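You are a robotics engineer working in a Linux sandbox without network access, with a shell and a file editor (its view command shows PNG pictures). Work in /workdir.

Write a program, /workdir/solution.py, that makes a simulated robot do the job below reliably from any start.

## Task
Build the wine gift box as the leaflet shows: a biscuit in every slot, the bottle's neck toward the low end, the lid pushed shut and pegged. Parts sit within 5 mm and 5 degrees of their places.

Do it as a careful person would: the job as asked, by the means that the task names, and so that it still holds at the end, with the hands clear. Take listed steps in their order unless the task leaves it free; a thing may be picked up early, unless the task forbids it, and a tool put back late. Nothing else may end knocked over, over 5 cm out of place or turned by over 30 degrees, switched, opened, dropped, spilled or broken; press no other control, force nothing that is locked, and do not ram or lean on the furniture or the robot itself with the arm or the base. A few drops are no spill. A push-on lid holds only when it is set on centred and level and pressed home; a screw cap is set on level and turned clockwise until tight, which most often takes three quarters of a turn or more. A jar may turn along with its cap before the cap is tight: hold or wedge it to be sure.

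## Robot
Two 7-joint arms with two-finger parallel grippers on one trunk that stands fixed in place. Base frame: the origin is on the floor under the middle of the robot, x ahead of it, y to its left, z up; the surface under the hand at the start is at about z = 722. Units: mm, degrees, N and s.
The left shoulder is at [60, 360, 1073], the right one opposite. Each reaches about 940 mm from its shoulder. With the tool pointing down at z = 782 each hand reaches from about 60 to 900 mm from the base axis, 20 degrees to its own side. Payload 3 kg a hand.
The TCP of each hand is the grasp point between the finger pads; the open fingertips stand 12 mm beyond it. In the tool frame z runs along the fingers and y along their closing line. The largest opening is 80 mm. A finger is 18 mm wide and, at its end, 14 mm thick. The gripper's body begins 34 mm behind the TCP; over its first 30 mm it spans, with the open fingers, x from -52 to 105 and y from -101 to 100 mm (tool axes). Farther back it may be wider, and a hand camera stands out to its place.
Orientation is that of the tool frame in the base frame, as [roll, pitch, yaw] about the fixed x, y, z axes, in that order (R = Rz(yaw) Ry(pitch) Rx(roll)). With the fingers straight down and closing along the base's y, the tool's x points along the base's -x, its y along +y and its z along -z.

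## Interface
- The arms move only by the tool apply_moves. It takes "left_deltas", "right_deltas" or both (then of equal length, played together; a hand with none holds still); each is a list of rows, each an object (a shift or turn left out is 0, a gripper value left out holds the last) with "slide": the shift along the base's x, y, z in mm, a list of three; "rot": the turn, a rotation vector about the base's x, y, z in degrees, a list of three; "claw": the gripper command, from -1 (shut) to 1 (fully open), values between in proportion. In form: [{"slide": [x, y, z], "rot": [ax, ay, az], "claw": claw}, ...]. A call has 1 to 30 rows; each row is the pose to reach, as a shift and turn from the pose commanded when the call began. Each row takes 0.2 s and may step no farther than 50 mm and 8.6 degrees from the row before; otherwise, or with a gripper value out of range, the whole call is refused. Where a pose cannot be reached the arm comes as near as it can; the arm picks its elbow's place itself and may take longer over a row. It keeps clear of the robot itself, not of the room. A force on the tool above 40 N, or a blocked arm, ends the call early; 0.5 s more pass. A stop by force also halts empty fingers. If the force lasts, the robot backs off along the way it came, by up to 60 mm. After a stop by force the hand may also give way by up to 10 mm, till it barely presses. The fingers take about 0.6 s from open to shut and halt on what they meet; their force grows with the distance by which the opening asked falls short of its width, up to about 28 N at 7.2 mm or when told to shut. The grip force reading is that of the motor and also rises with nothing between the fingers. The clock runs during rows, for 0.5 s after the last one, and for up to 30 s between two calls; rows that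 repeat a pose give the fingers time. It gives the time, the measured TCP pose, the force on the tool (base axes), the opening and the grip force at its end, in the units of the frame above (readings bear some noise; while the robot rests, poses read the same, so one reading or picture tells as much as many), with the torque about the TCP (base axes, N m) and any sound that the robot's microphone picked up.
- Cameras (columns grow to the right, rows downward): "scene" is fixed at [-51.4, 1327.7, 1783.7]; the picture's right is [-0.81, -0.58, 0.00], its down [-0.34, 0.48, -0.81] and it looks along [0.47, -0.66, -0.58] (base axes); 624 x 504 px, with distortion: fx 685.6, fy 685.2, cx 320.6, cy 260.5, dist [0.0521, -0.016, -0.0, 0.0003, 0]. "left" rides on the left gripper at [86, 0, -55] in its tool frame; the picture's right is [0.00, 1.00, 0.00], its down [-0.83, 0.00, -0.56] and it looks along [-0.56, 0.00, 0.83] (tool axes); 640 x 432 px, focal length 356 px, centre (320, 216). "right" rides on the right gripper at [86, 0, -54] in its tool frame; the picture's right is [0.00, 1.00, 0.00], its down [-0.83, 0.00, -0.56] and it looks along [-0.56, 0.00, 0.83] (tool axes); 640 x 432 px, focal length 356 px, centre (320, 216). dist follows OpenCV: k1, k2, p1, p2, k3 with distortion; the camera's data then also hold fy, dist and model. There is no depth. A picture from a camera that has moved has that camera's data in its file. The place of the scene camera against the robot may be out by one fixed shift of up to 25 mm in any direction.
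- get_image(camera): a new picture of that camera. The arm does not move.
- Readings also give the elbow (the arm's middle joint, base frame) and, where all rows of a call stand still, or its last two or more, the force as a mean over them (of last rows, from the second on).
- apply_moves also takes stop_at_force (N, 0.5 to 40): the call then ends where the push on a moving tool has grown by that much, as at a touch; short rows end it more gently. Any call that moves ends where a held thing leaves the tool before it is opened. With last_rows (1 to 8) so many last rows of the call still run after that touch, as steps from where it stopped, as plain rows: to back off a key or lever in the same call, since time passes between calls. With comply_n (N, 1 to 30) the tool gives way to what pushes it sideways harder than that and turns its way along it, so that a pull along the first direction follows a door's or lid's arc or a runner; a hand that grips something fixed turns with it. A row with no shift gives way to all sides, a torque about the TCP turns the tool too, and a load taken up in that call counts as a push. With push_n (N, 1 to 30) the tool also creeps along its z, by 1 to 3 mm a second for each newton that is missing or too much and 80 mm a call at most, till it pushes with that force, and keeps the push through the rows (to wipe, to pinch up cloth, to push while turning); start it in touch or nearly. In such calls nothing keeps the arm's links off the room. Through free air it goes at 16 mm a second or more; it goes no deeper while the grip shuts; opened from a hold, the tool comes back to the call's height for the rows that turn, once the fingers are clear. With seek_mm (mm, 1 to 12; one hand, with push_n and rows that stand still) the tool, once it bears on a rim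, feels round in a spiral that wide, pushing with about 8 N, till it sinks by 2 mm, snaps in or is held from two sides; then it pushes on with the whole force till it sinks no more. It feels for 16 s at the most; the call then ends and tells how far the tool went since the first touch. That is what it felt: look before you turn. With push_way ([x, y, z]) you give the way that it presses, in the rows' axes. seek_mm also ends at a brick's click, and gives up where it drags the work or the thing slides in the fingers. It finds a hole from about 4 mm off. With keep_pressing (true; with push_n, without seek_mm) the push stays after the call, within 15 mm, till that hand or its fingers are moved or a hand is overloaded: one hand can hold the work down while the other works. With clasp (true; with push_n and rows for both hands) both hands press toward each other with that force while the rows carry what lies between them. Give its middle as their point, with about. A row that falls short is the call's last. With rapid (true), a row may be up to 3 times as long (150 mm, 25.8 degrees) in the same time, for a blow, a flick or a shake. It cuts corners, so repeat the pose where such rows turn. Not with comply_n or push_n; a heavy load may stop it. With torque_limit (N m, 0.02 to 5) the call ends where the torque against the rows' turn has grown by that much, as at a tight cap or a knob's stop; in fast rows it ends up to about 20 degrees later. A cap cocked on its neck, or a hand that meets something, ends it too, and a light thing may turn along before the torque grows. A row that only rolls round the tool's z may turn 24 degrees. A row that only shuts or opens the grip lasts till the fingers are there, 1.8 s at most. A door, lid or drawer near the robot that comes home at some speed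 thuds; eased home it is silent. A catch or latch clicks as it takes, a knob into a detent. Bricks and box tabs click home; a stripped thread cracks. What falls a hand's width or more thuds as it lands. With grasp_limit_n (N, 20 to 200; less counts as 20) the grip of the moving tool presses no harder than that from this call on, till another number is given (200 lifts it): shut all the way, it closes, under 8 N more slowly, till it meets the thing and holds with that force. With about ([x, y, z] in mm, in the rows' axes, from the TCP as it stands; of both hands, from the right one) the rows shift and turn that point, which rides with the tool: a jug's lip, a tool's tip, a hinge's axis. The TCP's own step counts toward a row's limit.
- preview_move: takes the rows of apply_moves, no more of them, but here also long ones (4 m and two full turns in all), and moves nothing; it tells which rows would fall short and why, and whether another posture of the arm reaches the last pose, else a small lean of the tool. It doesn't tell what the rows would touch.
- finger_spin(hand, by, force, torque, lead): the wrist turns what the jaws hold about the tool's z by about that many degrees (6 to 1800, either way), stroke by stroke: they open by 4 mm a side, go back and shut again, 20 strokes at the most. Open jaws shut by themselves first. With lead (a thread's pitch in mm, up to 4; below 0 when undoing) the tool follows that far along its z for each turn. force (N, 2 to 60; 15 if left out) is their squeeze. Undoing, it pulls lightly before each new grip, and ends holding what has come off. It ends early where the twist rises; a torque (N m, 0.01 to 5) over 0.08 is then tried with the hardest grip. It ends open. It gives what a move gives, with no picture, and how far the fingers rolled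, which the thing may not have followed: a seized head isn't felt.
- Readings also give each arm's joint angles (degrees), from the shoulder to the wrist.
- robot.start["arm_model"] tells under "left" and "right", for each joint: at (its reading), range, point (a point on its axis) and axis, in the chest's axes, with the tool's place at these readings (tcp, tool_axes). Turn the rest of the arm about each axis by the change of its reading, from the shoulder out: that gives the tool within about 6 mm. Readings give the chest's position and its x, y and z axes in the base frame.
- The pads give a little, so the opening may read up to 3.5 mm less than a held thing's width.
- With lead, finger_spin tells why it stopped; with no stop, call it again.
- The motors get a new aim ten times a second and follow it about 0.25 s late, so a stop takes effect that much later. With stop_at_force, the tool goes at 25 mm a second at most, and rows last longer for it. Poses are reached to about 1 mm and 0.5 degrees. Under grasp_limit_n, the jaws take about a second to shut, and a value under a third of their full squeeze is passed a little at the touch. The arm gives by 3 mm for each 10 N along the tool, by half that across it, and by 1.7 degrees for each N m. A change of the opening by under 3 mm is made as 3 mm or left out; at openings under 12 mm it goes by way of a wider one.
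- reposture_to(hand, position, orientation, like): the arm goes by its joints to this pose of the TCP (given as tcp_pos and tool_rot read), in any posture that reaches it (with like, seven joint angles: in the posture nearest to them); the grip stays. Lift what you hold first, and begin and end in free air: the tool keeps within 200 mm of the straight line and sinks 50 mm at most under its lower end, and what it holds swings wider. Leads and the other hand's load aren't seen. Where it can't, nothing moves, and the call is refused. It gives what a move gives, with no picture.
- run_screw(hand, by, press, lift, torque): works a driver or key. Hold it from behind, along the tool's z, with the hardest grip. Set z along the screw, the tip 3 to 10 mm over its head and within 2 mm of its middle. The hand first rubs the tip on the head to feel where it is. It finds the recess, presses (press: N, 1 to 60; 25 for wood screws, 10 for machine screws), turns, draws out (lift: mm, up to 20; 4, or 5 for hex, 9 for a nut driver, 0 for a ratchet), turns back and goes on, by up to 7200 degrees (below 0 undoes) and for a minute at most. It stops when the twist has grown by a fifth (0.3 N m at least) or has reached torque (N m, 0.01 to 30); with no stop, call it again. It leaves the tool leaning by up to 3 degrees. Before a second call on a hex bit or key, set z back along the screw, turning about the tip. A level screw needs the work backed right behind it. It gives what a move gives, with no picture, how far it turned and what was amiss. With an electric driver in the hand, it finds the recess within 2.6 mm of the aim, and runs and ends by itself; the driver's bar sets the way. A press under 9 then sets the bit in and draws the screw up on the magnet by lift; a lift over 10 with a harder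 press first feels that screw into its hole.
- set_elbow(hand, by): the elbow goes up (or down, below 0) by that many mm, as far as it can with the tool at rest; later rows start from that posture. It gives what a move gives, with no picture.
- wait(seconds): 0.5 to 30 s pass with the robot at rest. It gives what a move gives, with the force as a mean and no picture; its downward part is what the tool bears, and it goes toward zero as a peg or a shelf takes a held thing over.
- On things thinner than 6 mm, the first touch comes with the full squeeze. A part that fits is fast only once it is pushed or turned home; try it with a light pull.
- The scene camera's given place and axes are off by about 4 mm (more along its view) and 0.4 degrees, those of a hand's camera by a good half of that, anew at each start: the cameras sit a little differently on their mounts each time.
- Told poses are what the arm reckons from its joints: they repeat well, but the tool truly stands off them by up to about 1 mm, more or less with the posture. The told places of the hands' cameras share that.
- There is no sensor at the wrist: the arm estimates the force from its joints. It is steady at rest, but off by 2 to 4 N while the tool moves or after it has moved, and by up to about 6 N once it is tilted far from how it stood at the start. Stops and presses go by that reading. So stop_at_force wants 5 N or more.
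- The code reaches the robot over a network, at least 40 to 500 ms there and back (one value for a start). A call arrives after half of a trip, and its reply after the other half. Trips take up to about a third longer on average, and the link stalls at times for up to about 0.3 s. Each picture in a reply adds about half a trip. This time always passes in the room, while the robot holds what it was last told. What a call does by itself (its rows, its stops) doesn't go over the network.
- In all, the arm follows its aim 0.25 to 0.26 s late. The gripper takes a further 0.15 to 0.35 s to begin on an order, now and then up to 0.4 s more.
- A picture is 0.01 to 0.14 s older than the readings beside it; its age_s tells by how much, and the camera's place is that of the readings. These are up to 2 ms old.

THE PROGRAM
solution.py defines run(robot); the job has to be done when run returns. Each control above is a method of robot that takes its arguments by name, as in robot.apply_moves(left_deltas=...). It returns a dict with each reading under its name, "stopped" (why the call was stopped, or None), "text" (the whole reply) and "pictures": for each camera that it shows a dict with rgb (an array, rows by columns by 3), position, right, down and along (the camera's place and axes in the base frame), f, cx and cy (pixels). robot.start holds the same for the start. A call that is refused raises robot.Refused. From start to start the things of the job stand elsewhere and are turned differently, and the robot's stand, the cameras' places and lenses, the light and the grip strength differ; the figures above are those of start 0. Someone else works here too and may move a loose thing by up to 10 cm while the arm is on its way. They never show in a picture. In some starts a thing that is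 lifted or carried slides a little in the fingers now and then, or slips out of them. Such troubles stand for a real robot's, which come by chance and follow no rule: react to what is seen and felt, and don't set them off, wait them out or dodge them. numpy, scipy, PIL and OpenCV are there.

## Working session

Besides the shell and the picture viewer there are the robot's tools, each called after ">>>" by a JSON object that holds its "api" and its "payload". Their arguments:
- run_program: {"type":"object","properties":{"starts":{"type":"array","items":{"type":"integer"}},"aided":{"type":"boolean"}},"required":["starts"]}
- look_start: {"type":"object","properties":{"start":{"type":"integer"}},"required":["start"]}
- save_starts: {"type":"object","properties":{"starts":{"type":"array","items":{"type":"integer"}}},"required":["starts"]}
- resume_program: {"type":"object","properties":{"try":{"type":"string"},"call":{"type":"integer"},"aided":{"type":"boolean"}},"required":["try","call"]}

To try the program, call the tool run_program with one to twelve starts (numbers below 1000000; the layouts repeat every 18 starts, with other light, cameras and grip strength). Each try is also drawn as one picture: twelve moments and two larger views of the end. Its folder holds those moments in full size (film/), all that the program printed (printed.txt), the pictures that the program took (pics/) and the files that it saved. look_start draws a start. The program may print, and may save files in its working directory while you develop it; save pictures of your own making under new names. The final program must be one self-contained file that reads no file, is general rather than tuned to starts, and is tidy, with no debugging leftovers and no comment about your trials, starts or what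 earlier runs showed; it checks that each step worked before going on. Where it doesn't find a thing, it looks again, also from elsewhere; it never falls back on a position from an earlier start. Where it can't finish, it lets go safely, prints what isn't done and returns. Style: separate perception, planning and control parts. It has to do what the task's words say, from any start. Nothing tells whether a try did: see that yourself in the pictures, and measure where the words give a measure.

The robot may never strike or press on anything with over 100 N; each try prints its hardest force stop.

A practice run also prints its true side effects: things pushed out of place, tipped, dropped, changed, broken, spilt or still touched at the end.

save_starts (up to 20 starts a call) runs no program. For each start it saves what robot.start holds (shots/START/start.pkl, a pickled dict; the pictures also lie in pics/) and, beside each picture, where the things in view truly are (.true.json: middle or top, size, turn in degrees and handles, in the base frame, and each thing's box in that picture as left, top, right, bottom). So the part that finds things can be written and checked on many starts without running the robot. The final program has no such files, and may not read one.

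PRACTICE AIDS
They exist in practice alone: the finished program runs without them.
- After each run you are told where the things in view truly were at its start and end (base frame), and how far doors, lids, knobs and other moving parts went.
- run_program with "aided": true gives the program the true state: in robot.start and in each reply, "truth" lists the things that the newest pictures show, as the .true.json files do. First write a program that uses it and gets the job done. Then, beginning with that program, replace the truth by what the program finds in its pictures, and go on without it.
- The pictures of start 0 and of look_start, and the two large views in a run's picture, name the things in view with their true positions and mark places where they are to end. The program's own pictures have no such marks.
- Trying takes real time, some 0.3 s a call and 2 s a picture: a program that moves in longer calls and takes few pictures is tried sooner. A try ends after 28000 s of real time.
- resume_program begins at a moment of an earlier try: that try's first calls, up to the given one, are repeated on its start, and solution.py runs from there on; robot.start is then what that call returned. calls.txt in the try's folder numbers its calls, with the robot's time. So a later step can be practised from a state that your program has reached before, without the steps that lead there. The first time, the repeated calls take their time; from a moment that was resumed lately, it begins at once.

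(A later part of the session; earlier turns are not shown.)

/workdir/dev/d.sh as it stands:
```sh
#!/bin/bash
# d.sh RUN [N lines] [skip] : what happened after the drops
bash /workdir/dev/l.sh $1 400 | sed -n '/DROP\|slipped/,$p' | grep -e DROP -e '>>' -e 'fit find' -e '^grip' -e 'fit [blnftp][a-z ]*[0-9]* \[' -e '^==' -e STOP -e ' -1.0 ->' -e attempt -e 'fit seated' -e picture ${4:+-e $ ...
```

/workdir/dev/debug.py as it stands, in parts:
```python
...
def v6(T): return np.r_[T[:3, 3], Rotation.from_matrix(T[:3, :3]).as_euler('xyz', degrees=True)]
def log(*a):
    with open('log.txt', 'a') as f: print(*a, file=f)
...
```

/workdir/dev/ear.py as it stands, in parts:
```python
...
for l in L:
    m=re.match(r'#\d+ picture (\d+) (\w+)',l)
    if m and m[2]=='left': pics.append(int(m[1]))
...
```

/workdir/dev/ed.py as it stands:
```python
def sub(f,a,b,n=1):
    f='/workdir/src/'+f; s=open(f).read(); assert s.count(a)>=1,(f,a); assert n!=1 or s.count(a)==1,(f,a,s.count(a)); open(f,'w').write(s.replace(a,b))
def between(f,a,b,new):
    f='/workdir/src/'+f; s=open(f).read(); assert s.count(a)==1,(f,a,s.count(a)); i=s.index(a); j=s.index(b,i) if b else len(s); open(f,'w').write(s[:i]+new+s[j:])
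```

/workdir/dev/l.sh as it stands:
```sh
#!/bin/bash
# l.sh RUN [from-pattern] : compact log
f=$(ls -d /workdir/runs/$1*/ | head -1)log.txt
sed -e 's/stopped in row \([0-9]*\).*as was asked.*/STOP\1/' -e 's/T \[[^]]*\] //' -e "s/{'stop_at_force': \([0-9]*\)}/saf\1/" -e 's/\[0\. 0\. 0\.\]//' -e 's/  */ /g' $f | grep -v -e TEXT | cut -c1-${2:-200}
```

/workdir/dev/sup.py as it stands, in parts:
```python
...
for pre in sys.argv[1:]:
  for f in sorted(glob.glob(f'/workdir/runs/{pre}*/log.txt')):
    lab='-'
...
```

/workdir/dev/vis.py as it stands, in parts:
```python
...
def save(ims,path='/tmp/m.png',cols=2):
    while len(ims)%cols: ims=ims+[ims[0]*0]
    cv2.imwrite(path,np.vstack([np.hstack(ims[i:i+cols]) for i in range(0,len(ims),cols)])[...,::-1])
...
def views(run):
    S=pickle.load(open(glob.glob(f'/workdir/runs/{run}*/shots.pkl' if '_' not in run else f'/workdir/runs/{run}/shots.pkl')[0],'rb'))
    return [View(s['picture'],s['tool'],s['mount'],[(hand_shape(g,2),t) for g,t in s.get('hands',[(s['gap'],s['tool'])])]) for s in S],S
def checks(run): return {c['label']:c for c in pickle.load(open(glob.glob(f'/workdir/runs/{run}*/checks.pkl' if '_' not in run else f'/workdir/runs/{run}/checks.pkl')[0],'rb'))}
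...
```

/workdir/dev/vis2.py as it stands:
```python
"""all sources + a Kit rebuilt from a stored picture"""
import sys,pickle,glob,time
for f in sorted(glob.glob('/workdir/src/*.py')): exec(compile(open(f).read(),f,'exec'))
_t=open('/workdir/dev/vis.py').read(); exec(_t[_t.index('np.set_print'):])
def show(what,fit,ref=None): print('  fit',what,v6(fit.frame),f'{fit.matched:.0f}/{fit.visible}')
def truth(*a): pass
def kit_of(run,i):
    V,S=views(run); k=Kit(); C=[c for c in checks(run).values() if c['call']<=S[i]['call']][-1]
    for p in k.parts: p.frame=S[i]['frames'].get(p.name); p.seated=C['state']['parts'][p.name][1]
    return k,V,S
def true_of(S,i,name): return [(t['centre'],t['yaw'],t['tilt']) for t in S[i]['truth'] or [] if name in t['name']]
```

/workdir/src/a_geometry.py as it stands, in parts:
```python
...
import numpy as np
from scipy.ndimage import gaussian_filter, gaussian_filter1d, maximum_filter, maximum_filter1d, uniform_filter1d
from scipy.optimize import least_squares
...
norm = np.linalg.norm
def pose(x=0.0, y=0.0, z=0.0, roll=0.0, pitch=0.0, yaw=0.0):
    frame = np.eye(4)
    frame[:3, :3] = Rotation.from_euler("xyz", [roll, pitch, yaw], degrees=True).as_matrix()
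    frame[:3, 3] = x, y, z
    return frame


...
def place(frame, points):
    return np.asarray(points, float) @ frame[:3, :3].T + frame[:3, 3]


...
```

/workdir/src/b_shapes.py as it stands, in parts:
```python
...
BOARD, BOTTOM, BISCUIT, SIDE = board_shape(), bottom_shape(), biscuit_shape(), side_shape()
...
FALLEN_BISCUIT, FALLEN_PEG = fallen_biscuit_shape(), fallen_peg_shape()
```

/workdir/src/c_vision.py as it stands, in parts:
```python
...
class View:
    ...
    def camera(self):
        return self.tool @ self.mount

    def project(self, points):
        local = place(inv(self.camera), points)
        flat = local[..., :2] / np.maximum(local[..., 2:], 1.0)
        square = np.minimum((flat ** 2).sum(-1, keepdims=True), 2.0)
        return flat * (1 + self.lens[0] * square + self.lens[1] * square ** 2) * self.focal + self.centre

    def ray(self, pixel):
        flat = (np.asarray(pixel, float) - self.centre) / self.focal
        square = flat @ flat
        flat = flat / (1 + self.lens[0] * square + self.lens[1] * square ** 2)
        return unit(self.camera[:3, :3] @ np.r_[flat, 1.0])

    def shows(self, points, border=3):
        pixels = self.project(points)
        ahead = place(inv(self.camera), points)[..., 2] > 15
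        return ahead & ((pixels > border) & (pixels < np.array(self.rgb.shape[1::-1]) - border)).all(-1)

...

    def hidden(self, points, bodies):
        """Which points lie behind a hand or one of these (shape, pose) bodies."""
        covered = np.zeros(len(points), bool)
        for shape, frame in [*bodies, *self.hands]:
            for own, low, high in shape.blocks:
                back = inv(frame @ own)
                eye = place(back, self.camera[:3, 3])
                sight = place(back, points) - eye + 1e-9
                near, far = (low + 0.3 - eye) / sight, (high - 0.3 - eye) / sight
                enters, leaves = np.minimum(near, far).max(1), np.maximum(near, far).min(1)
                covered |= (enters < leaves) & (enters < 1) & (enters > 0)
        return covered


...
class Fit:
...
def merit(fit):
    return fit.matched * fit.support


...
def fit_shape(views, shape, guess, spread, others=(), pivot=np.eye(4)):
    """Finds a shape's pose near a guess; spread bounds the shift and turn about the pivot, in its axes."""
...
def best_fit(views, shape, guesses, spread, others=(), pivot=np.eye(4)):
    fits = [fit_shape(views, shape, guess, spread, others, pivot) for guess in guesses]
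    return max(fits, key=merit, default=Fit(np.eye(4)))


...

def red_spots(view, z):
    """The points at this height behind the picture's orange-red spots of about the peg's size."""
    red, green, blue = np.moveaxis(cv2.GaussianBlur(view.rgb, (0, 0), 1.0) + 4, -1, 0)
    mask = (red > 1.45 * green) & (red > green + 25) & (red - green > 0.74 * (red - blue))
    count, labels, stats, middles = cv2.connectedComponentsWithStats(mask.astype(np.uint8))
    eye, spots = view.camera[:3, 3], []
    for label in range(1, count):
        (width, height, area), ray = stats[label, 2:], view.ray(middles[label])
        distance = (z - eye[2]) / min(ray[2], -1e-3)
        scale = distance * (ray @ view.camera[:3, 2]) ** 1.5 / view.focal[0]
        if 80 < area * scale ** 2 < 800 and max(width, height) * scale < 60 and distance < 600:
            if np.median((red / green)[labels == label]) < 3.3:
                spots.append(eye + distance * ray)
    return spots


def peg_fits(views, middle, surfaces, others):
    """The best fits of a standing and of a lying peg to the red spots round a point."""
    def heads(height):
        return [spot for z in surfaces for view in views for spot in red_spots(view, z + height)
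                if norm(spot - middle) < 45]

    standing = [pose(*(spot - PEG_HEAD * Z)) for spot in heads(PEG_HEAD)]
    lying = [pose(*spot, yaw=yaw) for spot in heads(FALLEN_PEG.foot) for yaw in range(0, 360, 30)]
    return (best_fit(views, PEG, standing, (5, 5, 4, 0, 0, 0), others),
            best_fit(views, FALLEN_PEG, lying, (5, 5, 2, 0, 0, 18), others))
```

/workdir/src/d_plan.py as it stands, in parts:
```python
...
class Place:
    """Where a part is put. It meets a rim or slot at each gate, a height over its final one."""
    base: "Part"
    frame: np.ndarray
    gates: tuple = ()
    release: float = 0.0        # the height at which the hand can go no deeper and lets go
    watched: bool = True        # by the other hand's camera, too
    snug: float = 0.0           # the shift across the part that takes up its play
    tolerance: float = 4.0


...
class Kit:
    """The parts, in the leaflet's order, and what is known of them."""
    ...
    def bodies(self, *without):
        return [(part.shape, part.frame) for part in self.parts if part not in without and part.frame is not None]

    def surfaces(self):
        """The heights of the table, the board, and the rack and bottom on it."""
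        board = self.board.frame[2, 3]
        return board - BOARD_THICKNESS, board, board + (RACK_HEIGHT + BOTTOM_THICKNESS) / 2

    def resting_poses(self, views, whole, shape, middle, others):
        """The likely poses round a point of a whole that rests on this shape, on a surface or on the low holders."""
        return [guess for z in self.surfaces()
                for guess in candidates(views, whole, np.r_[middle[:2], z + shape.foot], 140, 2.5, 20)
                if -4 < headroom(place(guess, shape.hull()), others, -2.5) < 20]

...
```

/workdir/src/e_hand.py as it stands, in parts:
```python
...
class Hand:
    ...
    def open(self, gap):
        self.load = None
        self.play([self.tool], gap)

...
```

```bash
cd /workdir; for s in 50 51 53 54 55; do echo "--- $s"; bash dev/d.sh 028_start$s 400 | grep -v -e attempt -e STOP -e '\-1.0 ->' -e 'fit seated' -e '^==' | sed 's/^\([pr][0-9]* \)*\([pr][0-9]* \)/\2/' | cut -c1-95| head -22; done
```

```text
--- 50
 DROP biscuit 1 [771.2 117.0 773.1 0.1 -0.1 124.9]
>> the biscuit 1 slipped out of the fingers.
p21  fit find biscuit 1 [718.3 99.2 763.4 0.0 -0.0 90 ] 33/48
 fit find biscuit 1 [722.6 102.2 752.8 0.0 -0.0 179.5] 24/40
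grip biscuit 1 [718.3 102.1 781.1 -0.0 -24.9 -89.9] [831.3 108.2 768.4 0 -25. -90.0]
p22  fit biscuit 1 [0.0 -1.6 -0.0 0 0 0.3] 10/12
>> the biscuit 1 is not where it was thought to be.
p24  fit find biscuit 1 [749.3 119.2 763.0 0.4 0.5 129.7 ] 31/48
 fit find biscuit 1 [788.7 -2.3 755.0 -0.1 -0.0 78.1] 20/36
grip biscuit 1 [747.4 121.7 780.6 -0.5 -25.5 -50.0] [831.3 108.2 768.4 0 -25. -90.0]
p25  fit biscuit 1 [0 -2.3 0.0 0 0 0.0] 3/12
>> the biscuit 1 is not where it was thought to be.
p27  fit find biscuit 1 [747.5 121.2 763.0 -0.2 -0.2 -45.0] 31/40
 fit find biscuit 1 [750.3 123.5 752.5 0.1 -0.0 -131.7] 20/40
grip biscuit 1 [745.4 123.4 780.7 -0.2 -25.2 -44.9] [831.3 108.2 768.4 0 -25. -90.0]
p28  fit biscuit 1 [-0.0 -0.6 0.0 0 0 0.2] 6/12
>> the biscuit 1 is not where it was thought to be.
p30  fit find biscuit 1 [746.6 122.3 763.2 -1.1 0.5 136.1] 36/40
 fit find biscuit 1 [750.7 123.8 753. -0.1 0.0 48.6] 23/40
grip biscuit 1 [744.1 124.2 780.9 1.2 -25.5 -44.3] [831.3 108.2 768.4 0 -25. -90.0]
p31  fit biscuit 1 [-0.0 -0.3 0.0 0 0 0.2] 6/12
>> the biscuit 1 is not where it was thought to be.
--- 51
 DROP biscuit 1 [724.6 124.7 772.6 -0.2 -0.1 151.6]
>> the biscuit 1 slipped out of the fingers.
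p21  fit find biscuit 1 [714.6 92.4 761.2 0.1 0.0 84.1] 32/48
 fit find biscuit 1 [800.6 -6.8 734.9 -0.5 -0.0 77.6] 19/38
grip biscuit 1 [715.0 95.4 778.9 -0.1 -25.0 -95.7] [831.5 107.5 767.8 0 -25. -89.6]
p22  fit biscuit 1 [-0.0 -2.8 -0.0 0 0 -0.0] 5/12
>> the biscuit 1 is not where it was thought to be.
p24  fit find biscuit 1 [714.6 92.0 761.0 -0.7 -0.0 83.9 ] 29/48
 fit find biscuit 1 [721.9 101.1 752.3 0.4 0.0 169.8] 27/40
grip biscuit 1 [721.9 101.2 762.6 -0.4 -0.0 -10.1] [684.1 428.9 834.5 89.8 90 0 ]
p25  fit biscuit 1 [-1.5 3.3 -0.2 0 0 -0.8] 12/20
p26  fit biscuit 1 [-0.5 2.6 0 0 0 -0.4] 9/20
>> the biscuit 1 is not where it was thought to be.
p28  fit find biscuit 1 [825.2 103.3 747.7 -2.3 0.1 90.6] 25/32
 fit find biscuit 1 [721.7 100.3 752.7 -0.3 0.1 -175.1] 20/40
grip biscuit 1 [824.4 106.3 765.4 -2.6 25.1 89.5] [831.5 107.5 767.8 0 25. 90.3]
p29  fit biscuit 1 [0.0 -5.6 0.0 0 0 -0.1] 13/16
p30  fit biscuit 1 [0.1 -0.3 0.1 0 0 -0.2] 16/16
>> the biscuit 1 is not where it was thought to be.
p32  fit find biscuit 1 [967.8 233.1 730.6 0.0 0.1 -66.5] 38/48
 fit find biscuit 1 [966.5 217.8 735.4 1.4 -0.1 176.1] 32/40
>> there is no way to take the biscuit 1.
--- 53
 DROP biscuit 1 [790.8 112.3 772.2 0 -0.1 113.1 ]
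>> the biscuit 1 slipped out of the fingers.
p21  fit find biscuit 1 [766.8 116.3 763.9 -1.3 -0.1 125.5] 38/40
 fit find biscuit 1 [796.1 -4.0 735.0 0.0 0.0 -89.9] 18/38
grip biscuit 1 [764.8 118.5 781.5 1.4 -24.8 -55.1 ] [831.7 107.7 768.0 0 -25. -90.1]
p22  fit biscuit 1 [0.0 -0.0 0 0 0 0.2] 7/12
>> the biscuit 1 is not where it was thought to be.
p24  fit find biscuit 1 [766.4 116.2 763.9 -1.9 -0.5 125.8] 48/48
 fit find biscuit 1 [775.3 117.9 753.8 -0.2 -0.1 -132.2] 17/40
grip biscuit 1 [764.3 118.1 781.6 2.1 -24.4 -55.0] [831.7 107.7 768.0 0 -25. -90.1]
p25  fit biscuit 1 [-0.0 -0.7 -0.0 0 0 0.8] 8/12
>> the biscuit 1 is not where it was thought to be.
p27  fit find biscuit 1 [766.7 116.6 763.3 -1.1 -0.1 125.8] 47/48
 fit find biscuit 1 [722.9 101.4 751.9 0.1 -0.1 -0.5] 20/40
grip biscuit 1 [764.7 118.7 780.9 1.3 -24.8 -54.7] [831.7 107.7 768.0 0 -25. -90.1]
p28  fit biscuit 1 [0.0 -0.2 -0.0 0 0 0.2] 8/12
grip biscuit 2 [675.0 169.2 763.5 0 0 -0.2 ] [778.6 54.4 765.1 0 0 -0.1]
p32  fit biscuit 2 [0.2 -0.4 0.0 0 0 -0.0] 14/14
 DROP biscuit 2 [738.1 99.3 772.2 -0.1 0.2 -0.3 ]
>> the biscuit 2 slipped out of the fingers.
p34  fit find biscuit 2 [822.4 102.8 762.5 -0.7 0.2 -91.4] 33/48
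 fit find biscuit 2 [828.0 101.4 753.4 0.1 0.1 -173.5] 23/34
--- 54
 DROP biscuit 1 [774.0 116.6 772.9 0.1 0 122.7]
>> the biscuit 1 slipped out of the fingers.
p21  fit find biscuit 1 [718.6 86.4 763.2 0.7 -0.1 -93.9] 34/48
 fit find biscuit 1 [0 0 0 0 0 0.] doubt None 0/0
grip biscuit 1 [718.6 89.4 780.9 0.7 -25.0 -94.2] [831.1 108.5 768.6 0 -25. -90.4]
p22  fit biscuit 1 [-0.0 -1.8 0 0 0 -0.1] 3/12
>> the biscuit 1 is not where it was thought to be.
p24  fit find biscuit 1 [827.7 104.7 749.1 -11.6 0.1 89.7 ] 27/32
 fit find biscuit 1 [791.6 -4.1 754.4 0.0 0.0 84.2 ] 24/36
grip biscuit 1 [823.2 109.8 770.8 12.8 -24.5 -95.7 ] [831.1 110.6 773.2 0 -25. -90.4]
p25  fit biscuit 1 [-0.1 -4.8 0.0 0 0 0.1] 12/12
p26  fit biscuit 1 [-0.1 -0.7 0.0 0 0 0.3] 11/12
>> the biscuit 1 is not where it was thought to be.
p28  fit find biscuit 1 [723.9 113.8 762.2 0.3 -0.0 -90.7] 32/32
 fit find biscuit 1 [939.4 190.4 723.1 -0.0 0.0 -6.0] 31/40
grip biscuit 1 [723.8 116.8 779.9 0.4 -25.0 -90.9] [831.1 108.5 768.6 0 -25. -90.4]
p29  fit biscuit 1 [-0.1 2.6 -0.0 0 0 1.0] 11/12
>> the biscuit 1 is not where it was thought to be.
p31  fit find biscuit 1 [827.1 106.2 748.8 -11.2 -0.1 89.3] 27/32
 fit find biscuit 1 [750.0 129.7 754.5 0.1 0.1 48.3] 40/40
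grip biscuit 1 [750.0 129.7 764.8 0.1 0.1 48.3] [601.2 429.9 835.4 90.1 90 0 ]
p32  fit biscuit 1 [-0.4 0.4 0 0 0 -0.1] 20/20
--- 55
 DROP biscuit 1 [765.1 117.2 772.7 -0.0 -0.1 127.7]
>> the biscuit 1 slipped out of the fingers.
p21  fit find biscuit 1 [714.3 242.0 761.8 0.4 0.0 -90.3] 32/47
 fit find biscuit 1 [744.1 122.7 752.8 -0.1 -0.0 48.0] 16/40
grip biscuit 1 [714.1 239.0 779.5 -0.4 -25.0 89.8] [831.1 107.7 768.4 0 -25. -90.2]
p22  fit biscuit 1 [0.1 3.6 -0.1 0 0 0.8] 12/12
p23  fit biscuit 1 [0.1 1.4 -0.1 0 0 -0.8] 12/12
>> the biscuit 1 is not where it was thought to be.
p25  fit find biscuit 1 [741. 122.5 762.3 0.0 0.0 140.2] 30/36
 fit find biscuit 1 [721.8 282.7 752.4 -0.2 0.0 0.5] 22/40
grip biscuit 1 [738.7 124.4 780.0 -0.0 -25.0 -39.7] [831.1 107.7 768.4 0 -25. -90.2]
p26  fit biscuit 1 [0.0 0.1 -0.2 0 0 0.4] 12/12
grip biscuit 2 [674.6 169.0 763.7 0 0 -0.0] [778.0 54.1 765.5 0 0 -0.1]
p30  fit biscuit 2 [-0.1 0.0 0.0 0 0 -0.0] 14/14
 DROP biscuit 2 [726.3 111.4 772.3 -0.1 0.2 -0.1 ]
>> the biscuit 2 slipped out of the fingers.
p32  fit find biscuit 2 [692.4 129.7 762.1 0.3 -0.0 179.7] 28/40
 fit find biscuit 2 [828.2 102.3 752.2 -0.3 0.2 179.3] 17/33
grip biscuit 2 [692.4 129.8 777.1 -0.3 0.0 -0.2] [778.0 54.1 765.5 0 0 -0.1]
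p33  fit biscuit 2 [-0.1 -0.3 0.0 0 0 1.1] 13/14
grip biscuit 3 [674.6 203.0 763.7 0 0 -0.0] [725.1 104.8 765.7 0 0 -90.1]
p37  fit biscuit 3 [0.1 -0.1 -0.0 0 0 0.0] 14/14grep: warning: stray \ before -
grep: warning: stray \ before -
grep: warning: stray \ before -
grep: warning: stray \ before -
grep: warning: stray \ before -
```

```bash
cd /workdir; cat > /tmp/t1.py <<'E'
exec(open('/workdir/dev/vis2.py').read())
ims=[]
for run,i in [('028_start50',21),('028_start51',21),('028_start53',34),('028_start54',21),('028_start55',32),('028_start52',24)]:
    V,S=views(run); v=V[i]
    r,g,b=np.moveaxis(cv2.GaussianBlur(v.rgb,(0,0),1.0)+4,-1,0)
    t=np.log(r/b); print(run,np.percentile(t,[5,50,95]))
    im=cv2.applyColorMap(np.clip(t/1.4*255,0,255).astype(np.uint8),cv2.COLORMAP_TURBO)[...,::-1]
    ims+= [v.rgb.astype(np.uint8)[:330],im[:330]]
save([cv2.resize(i,None,fx=.75,fy=.75,interpolation=cv2.INTER_AREA) for i in ims],cols=4)
E
python3 /tmp/t1.py
```

```text
028_start50 [0.   0.19 0.55]
028_start51 [-0.03  0.12  0.49]
028_start53 [-0.04  0.1   0.48]
028_start54 [0.05 0.25 0.6 ]
028_start55 [-0.02  0.09  0.47]
028_start52 [-0.05  0.06  0.46]
```

View /tmp/m.png

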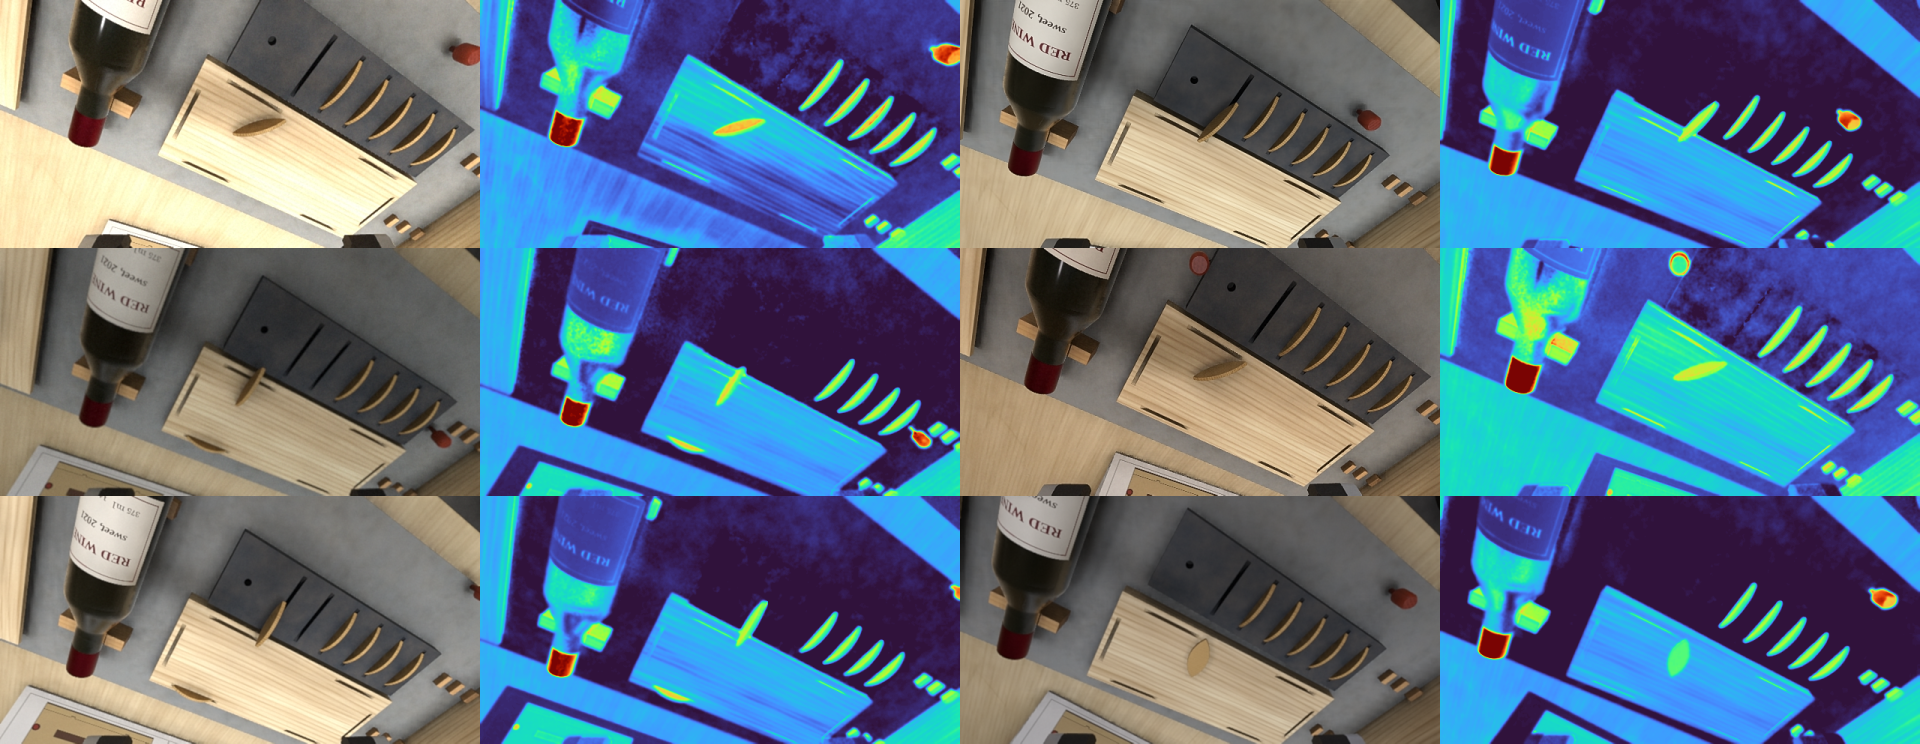

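```bash
cd /workdir; cat > dev/findb.py <<'E'
exec(open('/workdir/dev/vis2.py').read())
import re
def tinted(v):
    w=copy(v); r,_,b=np.moveaxis(cv2.GaussianBlur(v.rgb,(0,0),0.7)+12,-1,0); w.rgb=np.repeat((100*(r/b)**1.5)[...,None],3,2).astype(np.float32); return w
cases=[]
for d in sorted(glob.glob('/workdir/runs/02[368]_*')):
    L=open(d+'/log.txt').read().splitlines(); pics=[]; last=None
    for l in L:
        m=re.match(r'#\d+ picture (\d+)',l)
        if m: pics.append(int(m[1]))
        m=re.match(r'\s+fit find (biscuit \d)',l)
        if m and last!=pics[-1] : last=pics[-1]; cases.append((d.split('/')[-1],pics[-2:],m[1]))
if __name__=='__main__':
  print(len(cases)); seen=set(); cur=None
  for run,ii,name in cases:
    if run!=cur: cur=run; V,S=views(run)
    k=Kit(); C=[c for c in checks(run).values() if c['call']<=S[ii[0]]['call']][-1]
    for p in k.parts: p.frame=S[ii[0]]['frames'].get(p.name); p.seated=C['state']['parts'][p.name][1]
    part=[p for p in k.parts if p.name==name][0]; others=k.bodies(part)
    T=[t for i in ii for t in true_of(S,i,'biscuit') if min(norm(np.array(t[0])-p.frame[:3,3]) for p in k.biscuits if p is not part)>4]
    key=(run,name,str(T[:1]))
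    if key in seen: continue
    seen.add(key); vs=[V[i] for i in ii]; ts=[tinted(v) for v in vs]; t0=time.time(); out=[]
    for st in part.stances:
        G=k.resting_poses(ts,st.shape,st.shape,part.frame[:3,3],others)
        F=sorted([fit_shape(ts,st.shape,g,(4,4,4,3,2,4),others) for g in G],key=merit,reverse=True)
        for f in F[:1]:
            e=min([norm(f.frame[:3,3]-t[0]) for t in T],default=-1); 
            second=next((g for g in F if norm(g.frame[:3,3]-f.frame[:3,3])>15),Fit(np.eye(4)))
            g=fit_shape(vs,st.shape,f.frame,(1.5,1.5,1.5,2,2,2),others)
            out.append(f'{len(G)} e{e:.0f} {f.matched:.0f}/{f.visible} m{merit(f):.0f} 2nd {merit(second):.0f} plain {g.matched:.0f}/{g.visible}')
    print(run[-8:],name[-1],ii[0],[(*map(int,t[0]),t[2]) for t in T[:1]],' | '.join(out),f'{time.time()-t0:.0f}s',flush=True)
E
timeout 570 python3 dev/findb.py
```

```text
50
_start21 1 20 [(700, 131, 761, 5)] 20 e3 26/33 m20 2nd 20 plain 34/35 | 22 e173 18/40 m8 2nd 7 plain 18/40 4s
_start41 1 20 [(676, 135, 749, 5)] 20 e63 26/38 m17 2nd 15 plain 19/38 | 16 e182 19/40 m9 2nd 3 plain 19/40 4s
_start41 2 27 [(765, 50, 754, 90)] 24 e82 27/40 m19 2nd 16 plain 25/40 | 14 e1 34/40 m29 2nd 13 plain 40/40 4s
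_start42 1 20 [(706, 115, 753, 91)] 20 e143 25/48 m13 2nd 12 plain 22/48 | 18 e2 22/40 m13 2nd 4 plain 31/40 4s
_start50 1 20 [(747, 122, 763, 5)] 22 e2 28/36 m22 2nd 17 plain 24/36 | 10 e74 21/40 m11 2nd 6 plain 17/40 4s
_start51 1 20 [(698, 129, 761, 5)] 20 e138 27/36 m20 2nd 20 plain 29/36 | 16 e167 16/40 m6 2nd 3 plain 19/40 4s
_start52 1 20 [(731, 138, 754, 90)] 26 e103 27/48 m15 2nd 14 plain 25/45 | 14 e2 29/40 m21 2nd 5 plain 39/40 4s
_start52 1 23 [(759, 151, 754, 90)] 20 e122 23/36 m15 2nd 14 plain 25/36 | 20 e2 40/40 m40 2nd 9 plain 39/40 4s
_start52 1 54 [(685, 435, 835, 5)] 44 e164 19/36 m10 2nd 8 plain 18/33 | 16 e115 9/19 m4 2nd 4 plain 8/19 5s
_start52 1 83 [(684, 436, 835, 5)] 30 e154 20/40 m10 2nd 8 plain 17/40 | 18 e149 9/25 m3 2nd 3 plain 8/28 4s
_start53 1 20 [(767, 116, 763, 5)] 20 e1 30/41 m21 2nd 7 plain 34/40 | 6 e13 12/40 m3 2nd 3 plain 15/40 3s
_start53 2 33 [(731, 106, 763, 5)] 26 e1 33/40 m27 2nd 17 plain 39/40 | 16 e100 23/38 m13 2nd 3 plain 25/38 4s
_start54 1 20 [(743, 121, 763, 5)] 20 e135 31/44 m22 2nd 20 plain 36/44 | 12 e132 18/40 m8 2nd 8 plain 19/37 4s
_start54 1 30 [(749, 130, 754, 90)] 22 e39 31/48 m20 2nd 17 plain 29/48 | 12 e0 38/40 m37 2nd 6 plain 40/40 4s
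_start54 2 38 [(715, 107, 754, 91)] 22 e109 30/40 m23 2nd 17 plain 29/40 | 14 e3 31/40 m25 2nd 17 plain 38/40 4s
_start54 3 47 [(676, 199, 761, 5)] 22 e4 34/40 m29 2nd 18 plain 33/40 | 20 e184 21/36 m12 2nd 3 plain 22/36 4s
_start54 4 54 [(721, 249, 763, 5)] 20 e4 33/40 m27 2nd 24 plain 37/40 | 20 e16 20/40 m10 2nd 10 plain 18/40 4s
_start54 5 61 [(713, 295, 763, 17)] 22 e1 34/40 m29 2nd 26 plain 30/40 | 22 e209 18/34 m10 2nd 9 plain 21/34 4s
_start54 6 64 [(682, 301, 761, 5)] 20 e2 33/40 m27 2nd 25 plain 31/40 | 22 e17 23/40 m13 2nd 11 plain 25/40 4s
_start54 6 93 [(682, 302, 761, 5)] 36 e2 39/40 m38 2nd 14 plain 39/40 | 24 e0 31/40 m24 2nd 14 plain 33/40 5s
_start55 1 20 [(743, 121, 763, 5)] 22 e2 27/36 m20 2nd 17 plain 27/36 | 14 e139 17/40 m7 2nd 5 plain 12/40 4s
_start55 2 31 [(699, 130, 761, 5)] 20 e2 33/40 m27 2nd 17 plain 40/40 | 14 e134 21/35 m12 2nd 7 plain 17/30 4s
_start55 3 38 [(699, 180, 753, 88)] 20 e58 23/40 m14 2nd 13 plain 18/40 | 20 e2 28/40 m19 2nd 9 plain 33/40 4s
_start55 4 46 [(783, 249, 754, 90)] 22 e78 21/28 m16 2nd 14 plain 17/28 | 26 e2 40/40 m40 2nd 3 plain 40/40 4s
_start55 5 53 [(675, 271, 749, 2)] 34 e99 28/48 m16 2nd 12 plain 24/48 | 28 e46 20/40 m10 2nd 8 plain 16/40 4s
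```

```bash
cd /workdir; python3 - <<'E'
import glob,re,collections,numpy as np
A=collections.defaultdict(list)
for d in sorted(glob.glob('/workdir/runs/02[35]_*')):
    cur=None; first=False
    for l in open(d+'/log.txt'):
        if l.startswith('grip'): cur=re.match(r'grip ([a-z ]+\d?) ',l)[1].strip(); first=True
        m=re.match(r'\s+fit bottom .* (\d+)/(\d+)$',l)
        if m and first: first=False; A[cur].append((int(m[1])/max(int(m[2]),1),int(m[2])))
for k,v in A.items(): v=np.array(v); print(k,len(v),np.percentile(v[:,0],[0,10,50]).round(2),v[:,1].mean().round())
E
```

```text
near side 40 [0.82 0.87 0.96] 67.0
biscuit 1 20 [0.84 0.87 0.9 ] 63.0
biscuit 2 20 [0.75 0.79 0.87] 60.0
biscuit 3 20 [0.76 0.78 0.86] 49.0
biscuit 4 20 [0.85 0.95 0.98] 50.0
biscuit 5 20 [0.73 0.8  0.83] 59.0
biscuit 6 20 [0.74 0.79 0.87] 48.0
far side 20 [0.86 0.87 0.91] 59.0
tall end 20 [0.76 0.77 0.8 ] 163.0
low end 20 [0.79 0.8  0.84] 144.0
body yoke 20 [0.64 0.68 0.78] 278.0
neck yoke 20 [0.75 0.78 0.83] 304.0
bottle 20 [0.12 0.52 0.64] 29.0
lid 18 [0.75 0.76 0.81] 306.0
peg 19 [0.5  0.52 0.56] 103.0
```

```bash
cd /workdir; cat > /tmp/e.py <<'E'
exec(open('/workdir/dev/ed.py').read())
sub('c_vision.py','''    def hidden(self, points, bodies):''','''    def tinted(self):
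        """The view with a picture of how brown things are, whatever light or shade they are in."""
        view = copy(self)
        red, _, blue = np.moveaxis(cv2.GaussianBlur(self.rgb, (0, 0), 0.7) + 12, -1, 0)
        view.rgb = np.dstack([100 * red / blue] * 3)
        return view

    def hidden(self, points, bodies):''')
between('c_vision.py','def red_spots(view, z):','def peg_fits','''def patches(view, mask, z, areas, longest):
    """The pose at this height, along its length, of each patch of a mask that has a fitting size, and its pixels."""
    count, labels = cv2.connectedComponents(mask.astype(np.uint8))
    eye = view.camera[:3, 3]
    for patch in (labels == label for label in range(1, count)):
        pixels = np.argwhere(patch)[:, ::-1]
        middle = pixels.mean(0)
        rays = np.array([view.ray(middle + step) for step in (0, np.linalg.svd(pixels - middle, False)[2][0])])
        spot, ahead = eye + rays * (z - eye[2]) / np.minimum(rays[:, 2:], -1e-3)
        scale = norm(spot - eye) * (rays[0] @ view.camera[:3, 2]) ** 1.5 / view.focal[0]
        if areas[0] < len(pixels) * scale ** 2 < areas[1] and np.ptp(pixels, axis=0).max() * scale < longest:
            if norm(spot - eye) < 600:
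                yield pose(*spot, yaw=np.degrees(np.arctan2(*(ahead - spot)[1::-1]))), patch


def brown_spots(view, z, known):
    """The poses at this height of the picture's brown spots of about a biscuit's size, but for the known biscuits."""
    tint = view.tinted().rgb[..., 0].copy()
    for frame in known:
        if view.shows(frame[:3, 3], -40):
            outline = cv2.convexHull(view.project(place(frame, BISCUIT.edges[:, :3])).astype(np.int32))
            cv2.fillConvexPoly(tint, outline, 0)
            cv2.polylines(tint, [outline], True, 0, 3)
    masks = (binary_opening(tint > level, np.ones((3, 3))) for level in (145, 162, 180))
    return [spot for mask in masks for spot, _ in patches(view, mask, z, (150, 1300), 75)]


def red_spots(view, z):
    """The points at this height behind the picture's orange-red spots of about the peg's size."""
    red, green, blue = np.moveaxis(cv2.GaussianBlur(view.rgb, (0, 0), 1.0) + 4, -1, 0)
    mask = (red > 1.45 * green) & (red > green + 25) & (red - green > 0.74 * (red - blue))
    return [spot[:3, 3] for spot, patch in patches(view, mask, z, (80, 800), 60)
            if np.median((red / green)[patch]) < 3.3]


def biscuit_fits(views, middle, surfaces, known, others):
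    """The best fits of a standing and of a lying biscuit to the brown spots round a point."""
    def spots(shape):
        return [spot for z in surfaces for view in views for spot in brown_spots(view, z + shape.foot, known)
                if norm(spot[:2, 3] - middle[:2]) < 130]

    views = [*views, *(view.tinted() for view in views)]
    return (best_fit(views, BISCUIT, spots(BISCUIT), (8, 6, 7, 3, 2, 12), others),
            best_fit(views, FALLEN_BISCUIT, [spot @ pose(yaw=90) for spot in spots(FALLEN_BISCUIT)],
                     (5, 5, 3, 3, 3, 12), others))


''')
sub('c_vision.py','''    def spots(shape):
        return [spot for z in surfaces for view in views for spot in brown_spots(view, z + shape.foot, known)
                if norm(spot[:2, 3] - middle[:2]) < 130]

    views = [*views, *(view.tinted() for view in views)]
    return (best_fit(views, BISCUIT, spots(BISCUIT), (8, 6, 7, 3, 2, 12), others),
            best_fit(views, FALLEN_BISCUIT, [spot @ pose(yaw=90) for spot in spots(FALLEN_BISCUIT)],
                     (5, 5, 3, 3, 3, 12), others))
''','''    def spots(shape, yaw):
        return [spot @ pose(yaw=yaw) for view in views for spot in brown_spots(view, np.add(surfaces, shape.foot), known)
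                if norm(spot[:2, 3] - middle[:2]) < 130]

    both = [*views, *(view.tinted() for view in views)]
    return (best_fit(both, BISCUIT, spots(BISCUIT, 0), (8, 6, 7, 3, 2, 12), others),
            best_fit(both, FALLEN_BISCUIT, spots(FALLEN_BISCUIT, 90), (5, 5, 3, 3, 3, 12), others))
''')
sub('c_vision.py','''def brown_spots(view, z, known):
    """The poses at this height of''','''def brown_spots(view, heights, known):
    """The poses at these heights of''')
sub('c_vision.py','''return [spot for mask in masks for spot, _ in patches(view, mask, z, (150, 1300), 75)]''','''return [spot for mask in masks for z in heights for spot, _ in patches(view, mask, z, (150, 1300), 75)]''')
sub('a_geometry.py','from scipy.ndimage import gaussian_filter, gaussian_filter1d, maximum_filter, maximum_filter1d, uniform_filter1d','''from scipy.ndimage import (binary_opening, gaussian_filter, gaussian_filter1d, maximum_filter, maximum_filter1d,
                           uniform_filter1d)''')
E
python3 /tmp/e.py; cat > /tmp/t2.py <<'E'
__name__='x'
exec(open('/workdir/dev/findb.py').read())
seen=set(); cur=None
for run,ii,name in cases:
    if run!=cur: cur=run; V,S=views(run)
    k=Kit(); C=[c for c in checks(run).values() if c['call']<=S[ii[0]]['call']][-1]
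    for p in k.parts: p.frame=S[ii[0]]['frames'].get(p.name); p.seated=C['state']['parts'][p.name][1]
    part=[p for p in k.parts if p.name==name][0]; others=k.bodies(part)
    T=[t for i in ii for t in true_of(S,i,'biscuit') if min(norm(np.array(t[0])-p.frame[:3,3]) for p in k.biscuits if p is not part)>4]
    key=(run,name,str(T[:1]))
    if key in seen: continue
    seen.add(key); vs=[V[i] for i in ii]; t0=time.time(); out=[]
    for f in biscuit_fits(vs,part.frame[:3,3],[*k.surfaces(),part.frame[2,3]-11.3],[p.frame for p in k.biscuits if p is not part],others):
        e=min([norm(f.frame[:3,3]-t[0]) for t in T],default=-1)
        out.append(f'e{e:.0f} {f.matched:.0f}/{f.visible} m{merit(f):.0f} {v6(f.frame)[2:].round().astype(int)}')
    print(run[-2:],name[-1],ii[0],[(*map(int,t[0]),int(t[1]),t[2]) for t in T[:1]],' | '.join(out),f'{time.time()-t0:.0f}s',flush=True)
E
timeout 570 python3 /tmp/t2.py
```

```text
Traceback (most recent call last):
  File "/tmp/t2.py", line 2, in <module>
    exec(open('/workdir/dev/findb.py').read())
    ~~~~^^^^^^^^^^^^^^^^^^^^^^^^^^^^^^^^^^^^^^
  File "<string>", line 1, in <module>
  File "<string>", line 3, in <module>
  File "/workdir/src/d_plan.py", line 81, in <module>
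    @dataclass(eq=False)
     ~~~~~~~~~^^^^^^^^^^
AttributeError: 'NoneType' object has no attribute '__dict__'. Did you mean: '__dir__'?
```

```bash
cd /workdir; sed -i 's/    base: "Part"/    base: object                # the part that it is put on/' src/d_plan.py; timeout 570 python3 /tmp/t2.py
```

```text
21 1 20 [(700, 131, 761, 15, 5)] e3 58/66 m51 [763   0   0  15] | e8 31/80 m12 [765   0   0 114] 7s
41 1 20 [(676, 135, 749, 0, 5)] e2 58/64 m53 [749   0   0   0] | e123 24/80 m7 [764   0   0 -83] 6s
41 2 27 [(765, 50, 754, -5, 90)] e64 38/76 m19 [761   0   0  -5] | e1 69/80 m59 [754   0   0  85] 18s
42 1 20 [(706, 115, 753, -23, 91)] e130 39/84 m18 [770   1   0 -91] | e1 53/80 m36 [752  -1  -1  68] 5s
50 1 20 [(747, 122, 763, -41, 5)] e3 71/80 m64 [764   0   0 -42] | e145 29/62 m13 [ 736    0    0 -150] 8s
51 1 20 [(698, 129, 761, -13, 5)] e1 72/80 m65 [761   1   0 -12] | e12 33/80 m13 [764   1   0  55] 5s
52 1 20 [(731, 138, 754, -23, 90)] e151 35/74 m17 [758   1   0 -92] | e1 63/80 m50 [754   0   0  67] 5s
52 1 23 [(759, 151, 754, 14, 90)] e46 23/48 m11 [747   1   0 -87] | e1 78/80 m76 [753  -1   0 103] 2s
52 1 54 [(685, 435, 835, 0, 5)] e2 65/80 m53 [837   2   0   1] | e12 37/80 m17 [826   0   0 101] 9s
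52 1 83 [(684, 436, 835, 0, 5)] e3 67/80 m56 [837   2   0   2] | e12 35/80 m16 [826   0   0  98] 9s
53 1 20 [(767, 116, 763, -53, 5)] e2 67/80 m56 [764  -1   0 127] | e63 37/80 m17 [751   0   0   6] 13s
53 2 33 [(731, 106, 763, -1, 5)] e3 70/80 m62 [763   1   0  -1] | e125 29/68 m12 [ 764   -1    0 -109] 7s
54 1 20 [(743, 121, 763, -39, 5)] e1 70/80 m62 [764   1   0 -41] | e87 40/80 m20 [752   0   0  -4] 14s
54 1 30 [(749, 130, 754, -42, 90)] e67 54/88 m33 [761   0   0  80] | e1 74/80 m68 [754   0   1  48] 10s
54 2 38 [(715, 107, 754, -11, 91)] e129 40/74 m22 [757   0   0 -90] | e1 56/80 m40 [753  -1   0  79] 12s
54 3 47 [(676, 199, 761, -4, 5)] e2 71/80 m62 [763   1   0  -2] | e91 46/80 m26 [753   1   0   0] 9s
54 4 54 [(721, 249, 763, 27, 5)] e2 74/80 m68 [765   0   0  27] | e111 46/80 m26 [752   0   0   4] 9s
54 5 61 [(713, 295, 763, 0, 17)] e6 65/80 m53 [765  -1   0   0] | e133 37/80 m17 [777   0   0  95] 12s
54 6 64 [(682, 301, 761, 12, 5)] e2 69/80 m59 [762   1   0  12] | e17 46/80 m27 [753   0   0  85] 10s
54 6 93 [(682, 302, 761, 12, 5)] e1 74/80 m68 [761   1   0  11] | e1 61/80 m46 [753  -2   0  86] 13s
55 1 20 [(743, 121, 763, -39, 5)] e1 72/80 m65 [763   2   0 -41] | e10 32/80 m13 [753   0   0  55] 6s
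55 2 31 [(699, 130, 761, 1, 5)] e1 69/80 m59 [761   1   0   2] | e10 29/80 m11 [752   0   0  91] 5s
55 3 38 [(699, 180, 753, -32, 88)] e90 50/96 m26 [757   1   0 -96] | e1 51/80 m32 [753  -1  -1  58] 3s
55 4 46 [(783, 249, 754, 46, 90)] e123 27/96 m8 [753   1   0  -3] | e1 72/80 m65 [753  -1   0 135] 4s
55 5 53 [(675, 271, 749, 0, 2)] e1 50/64 m39 [749   0   0   0] | e60 34/80 m14 [753   0   0 176] 7s
```

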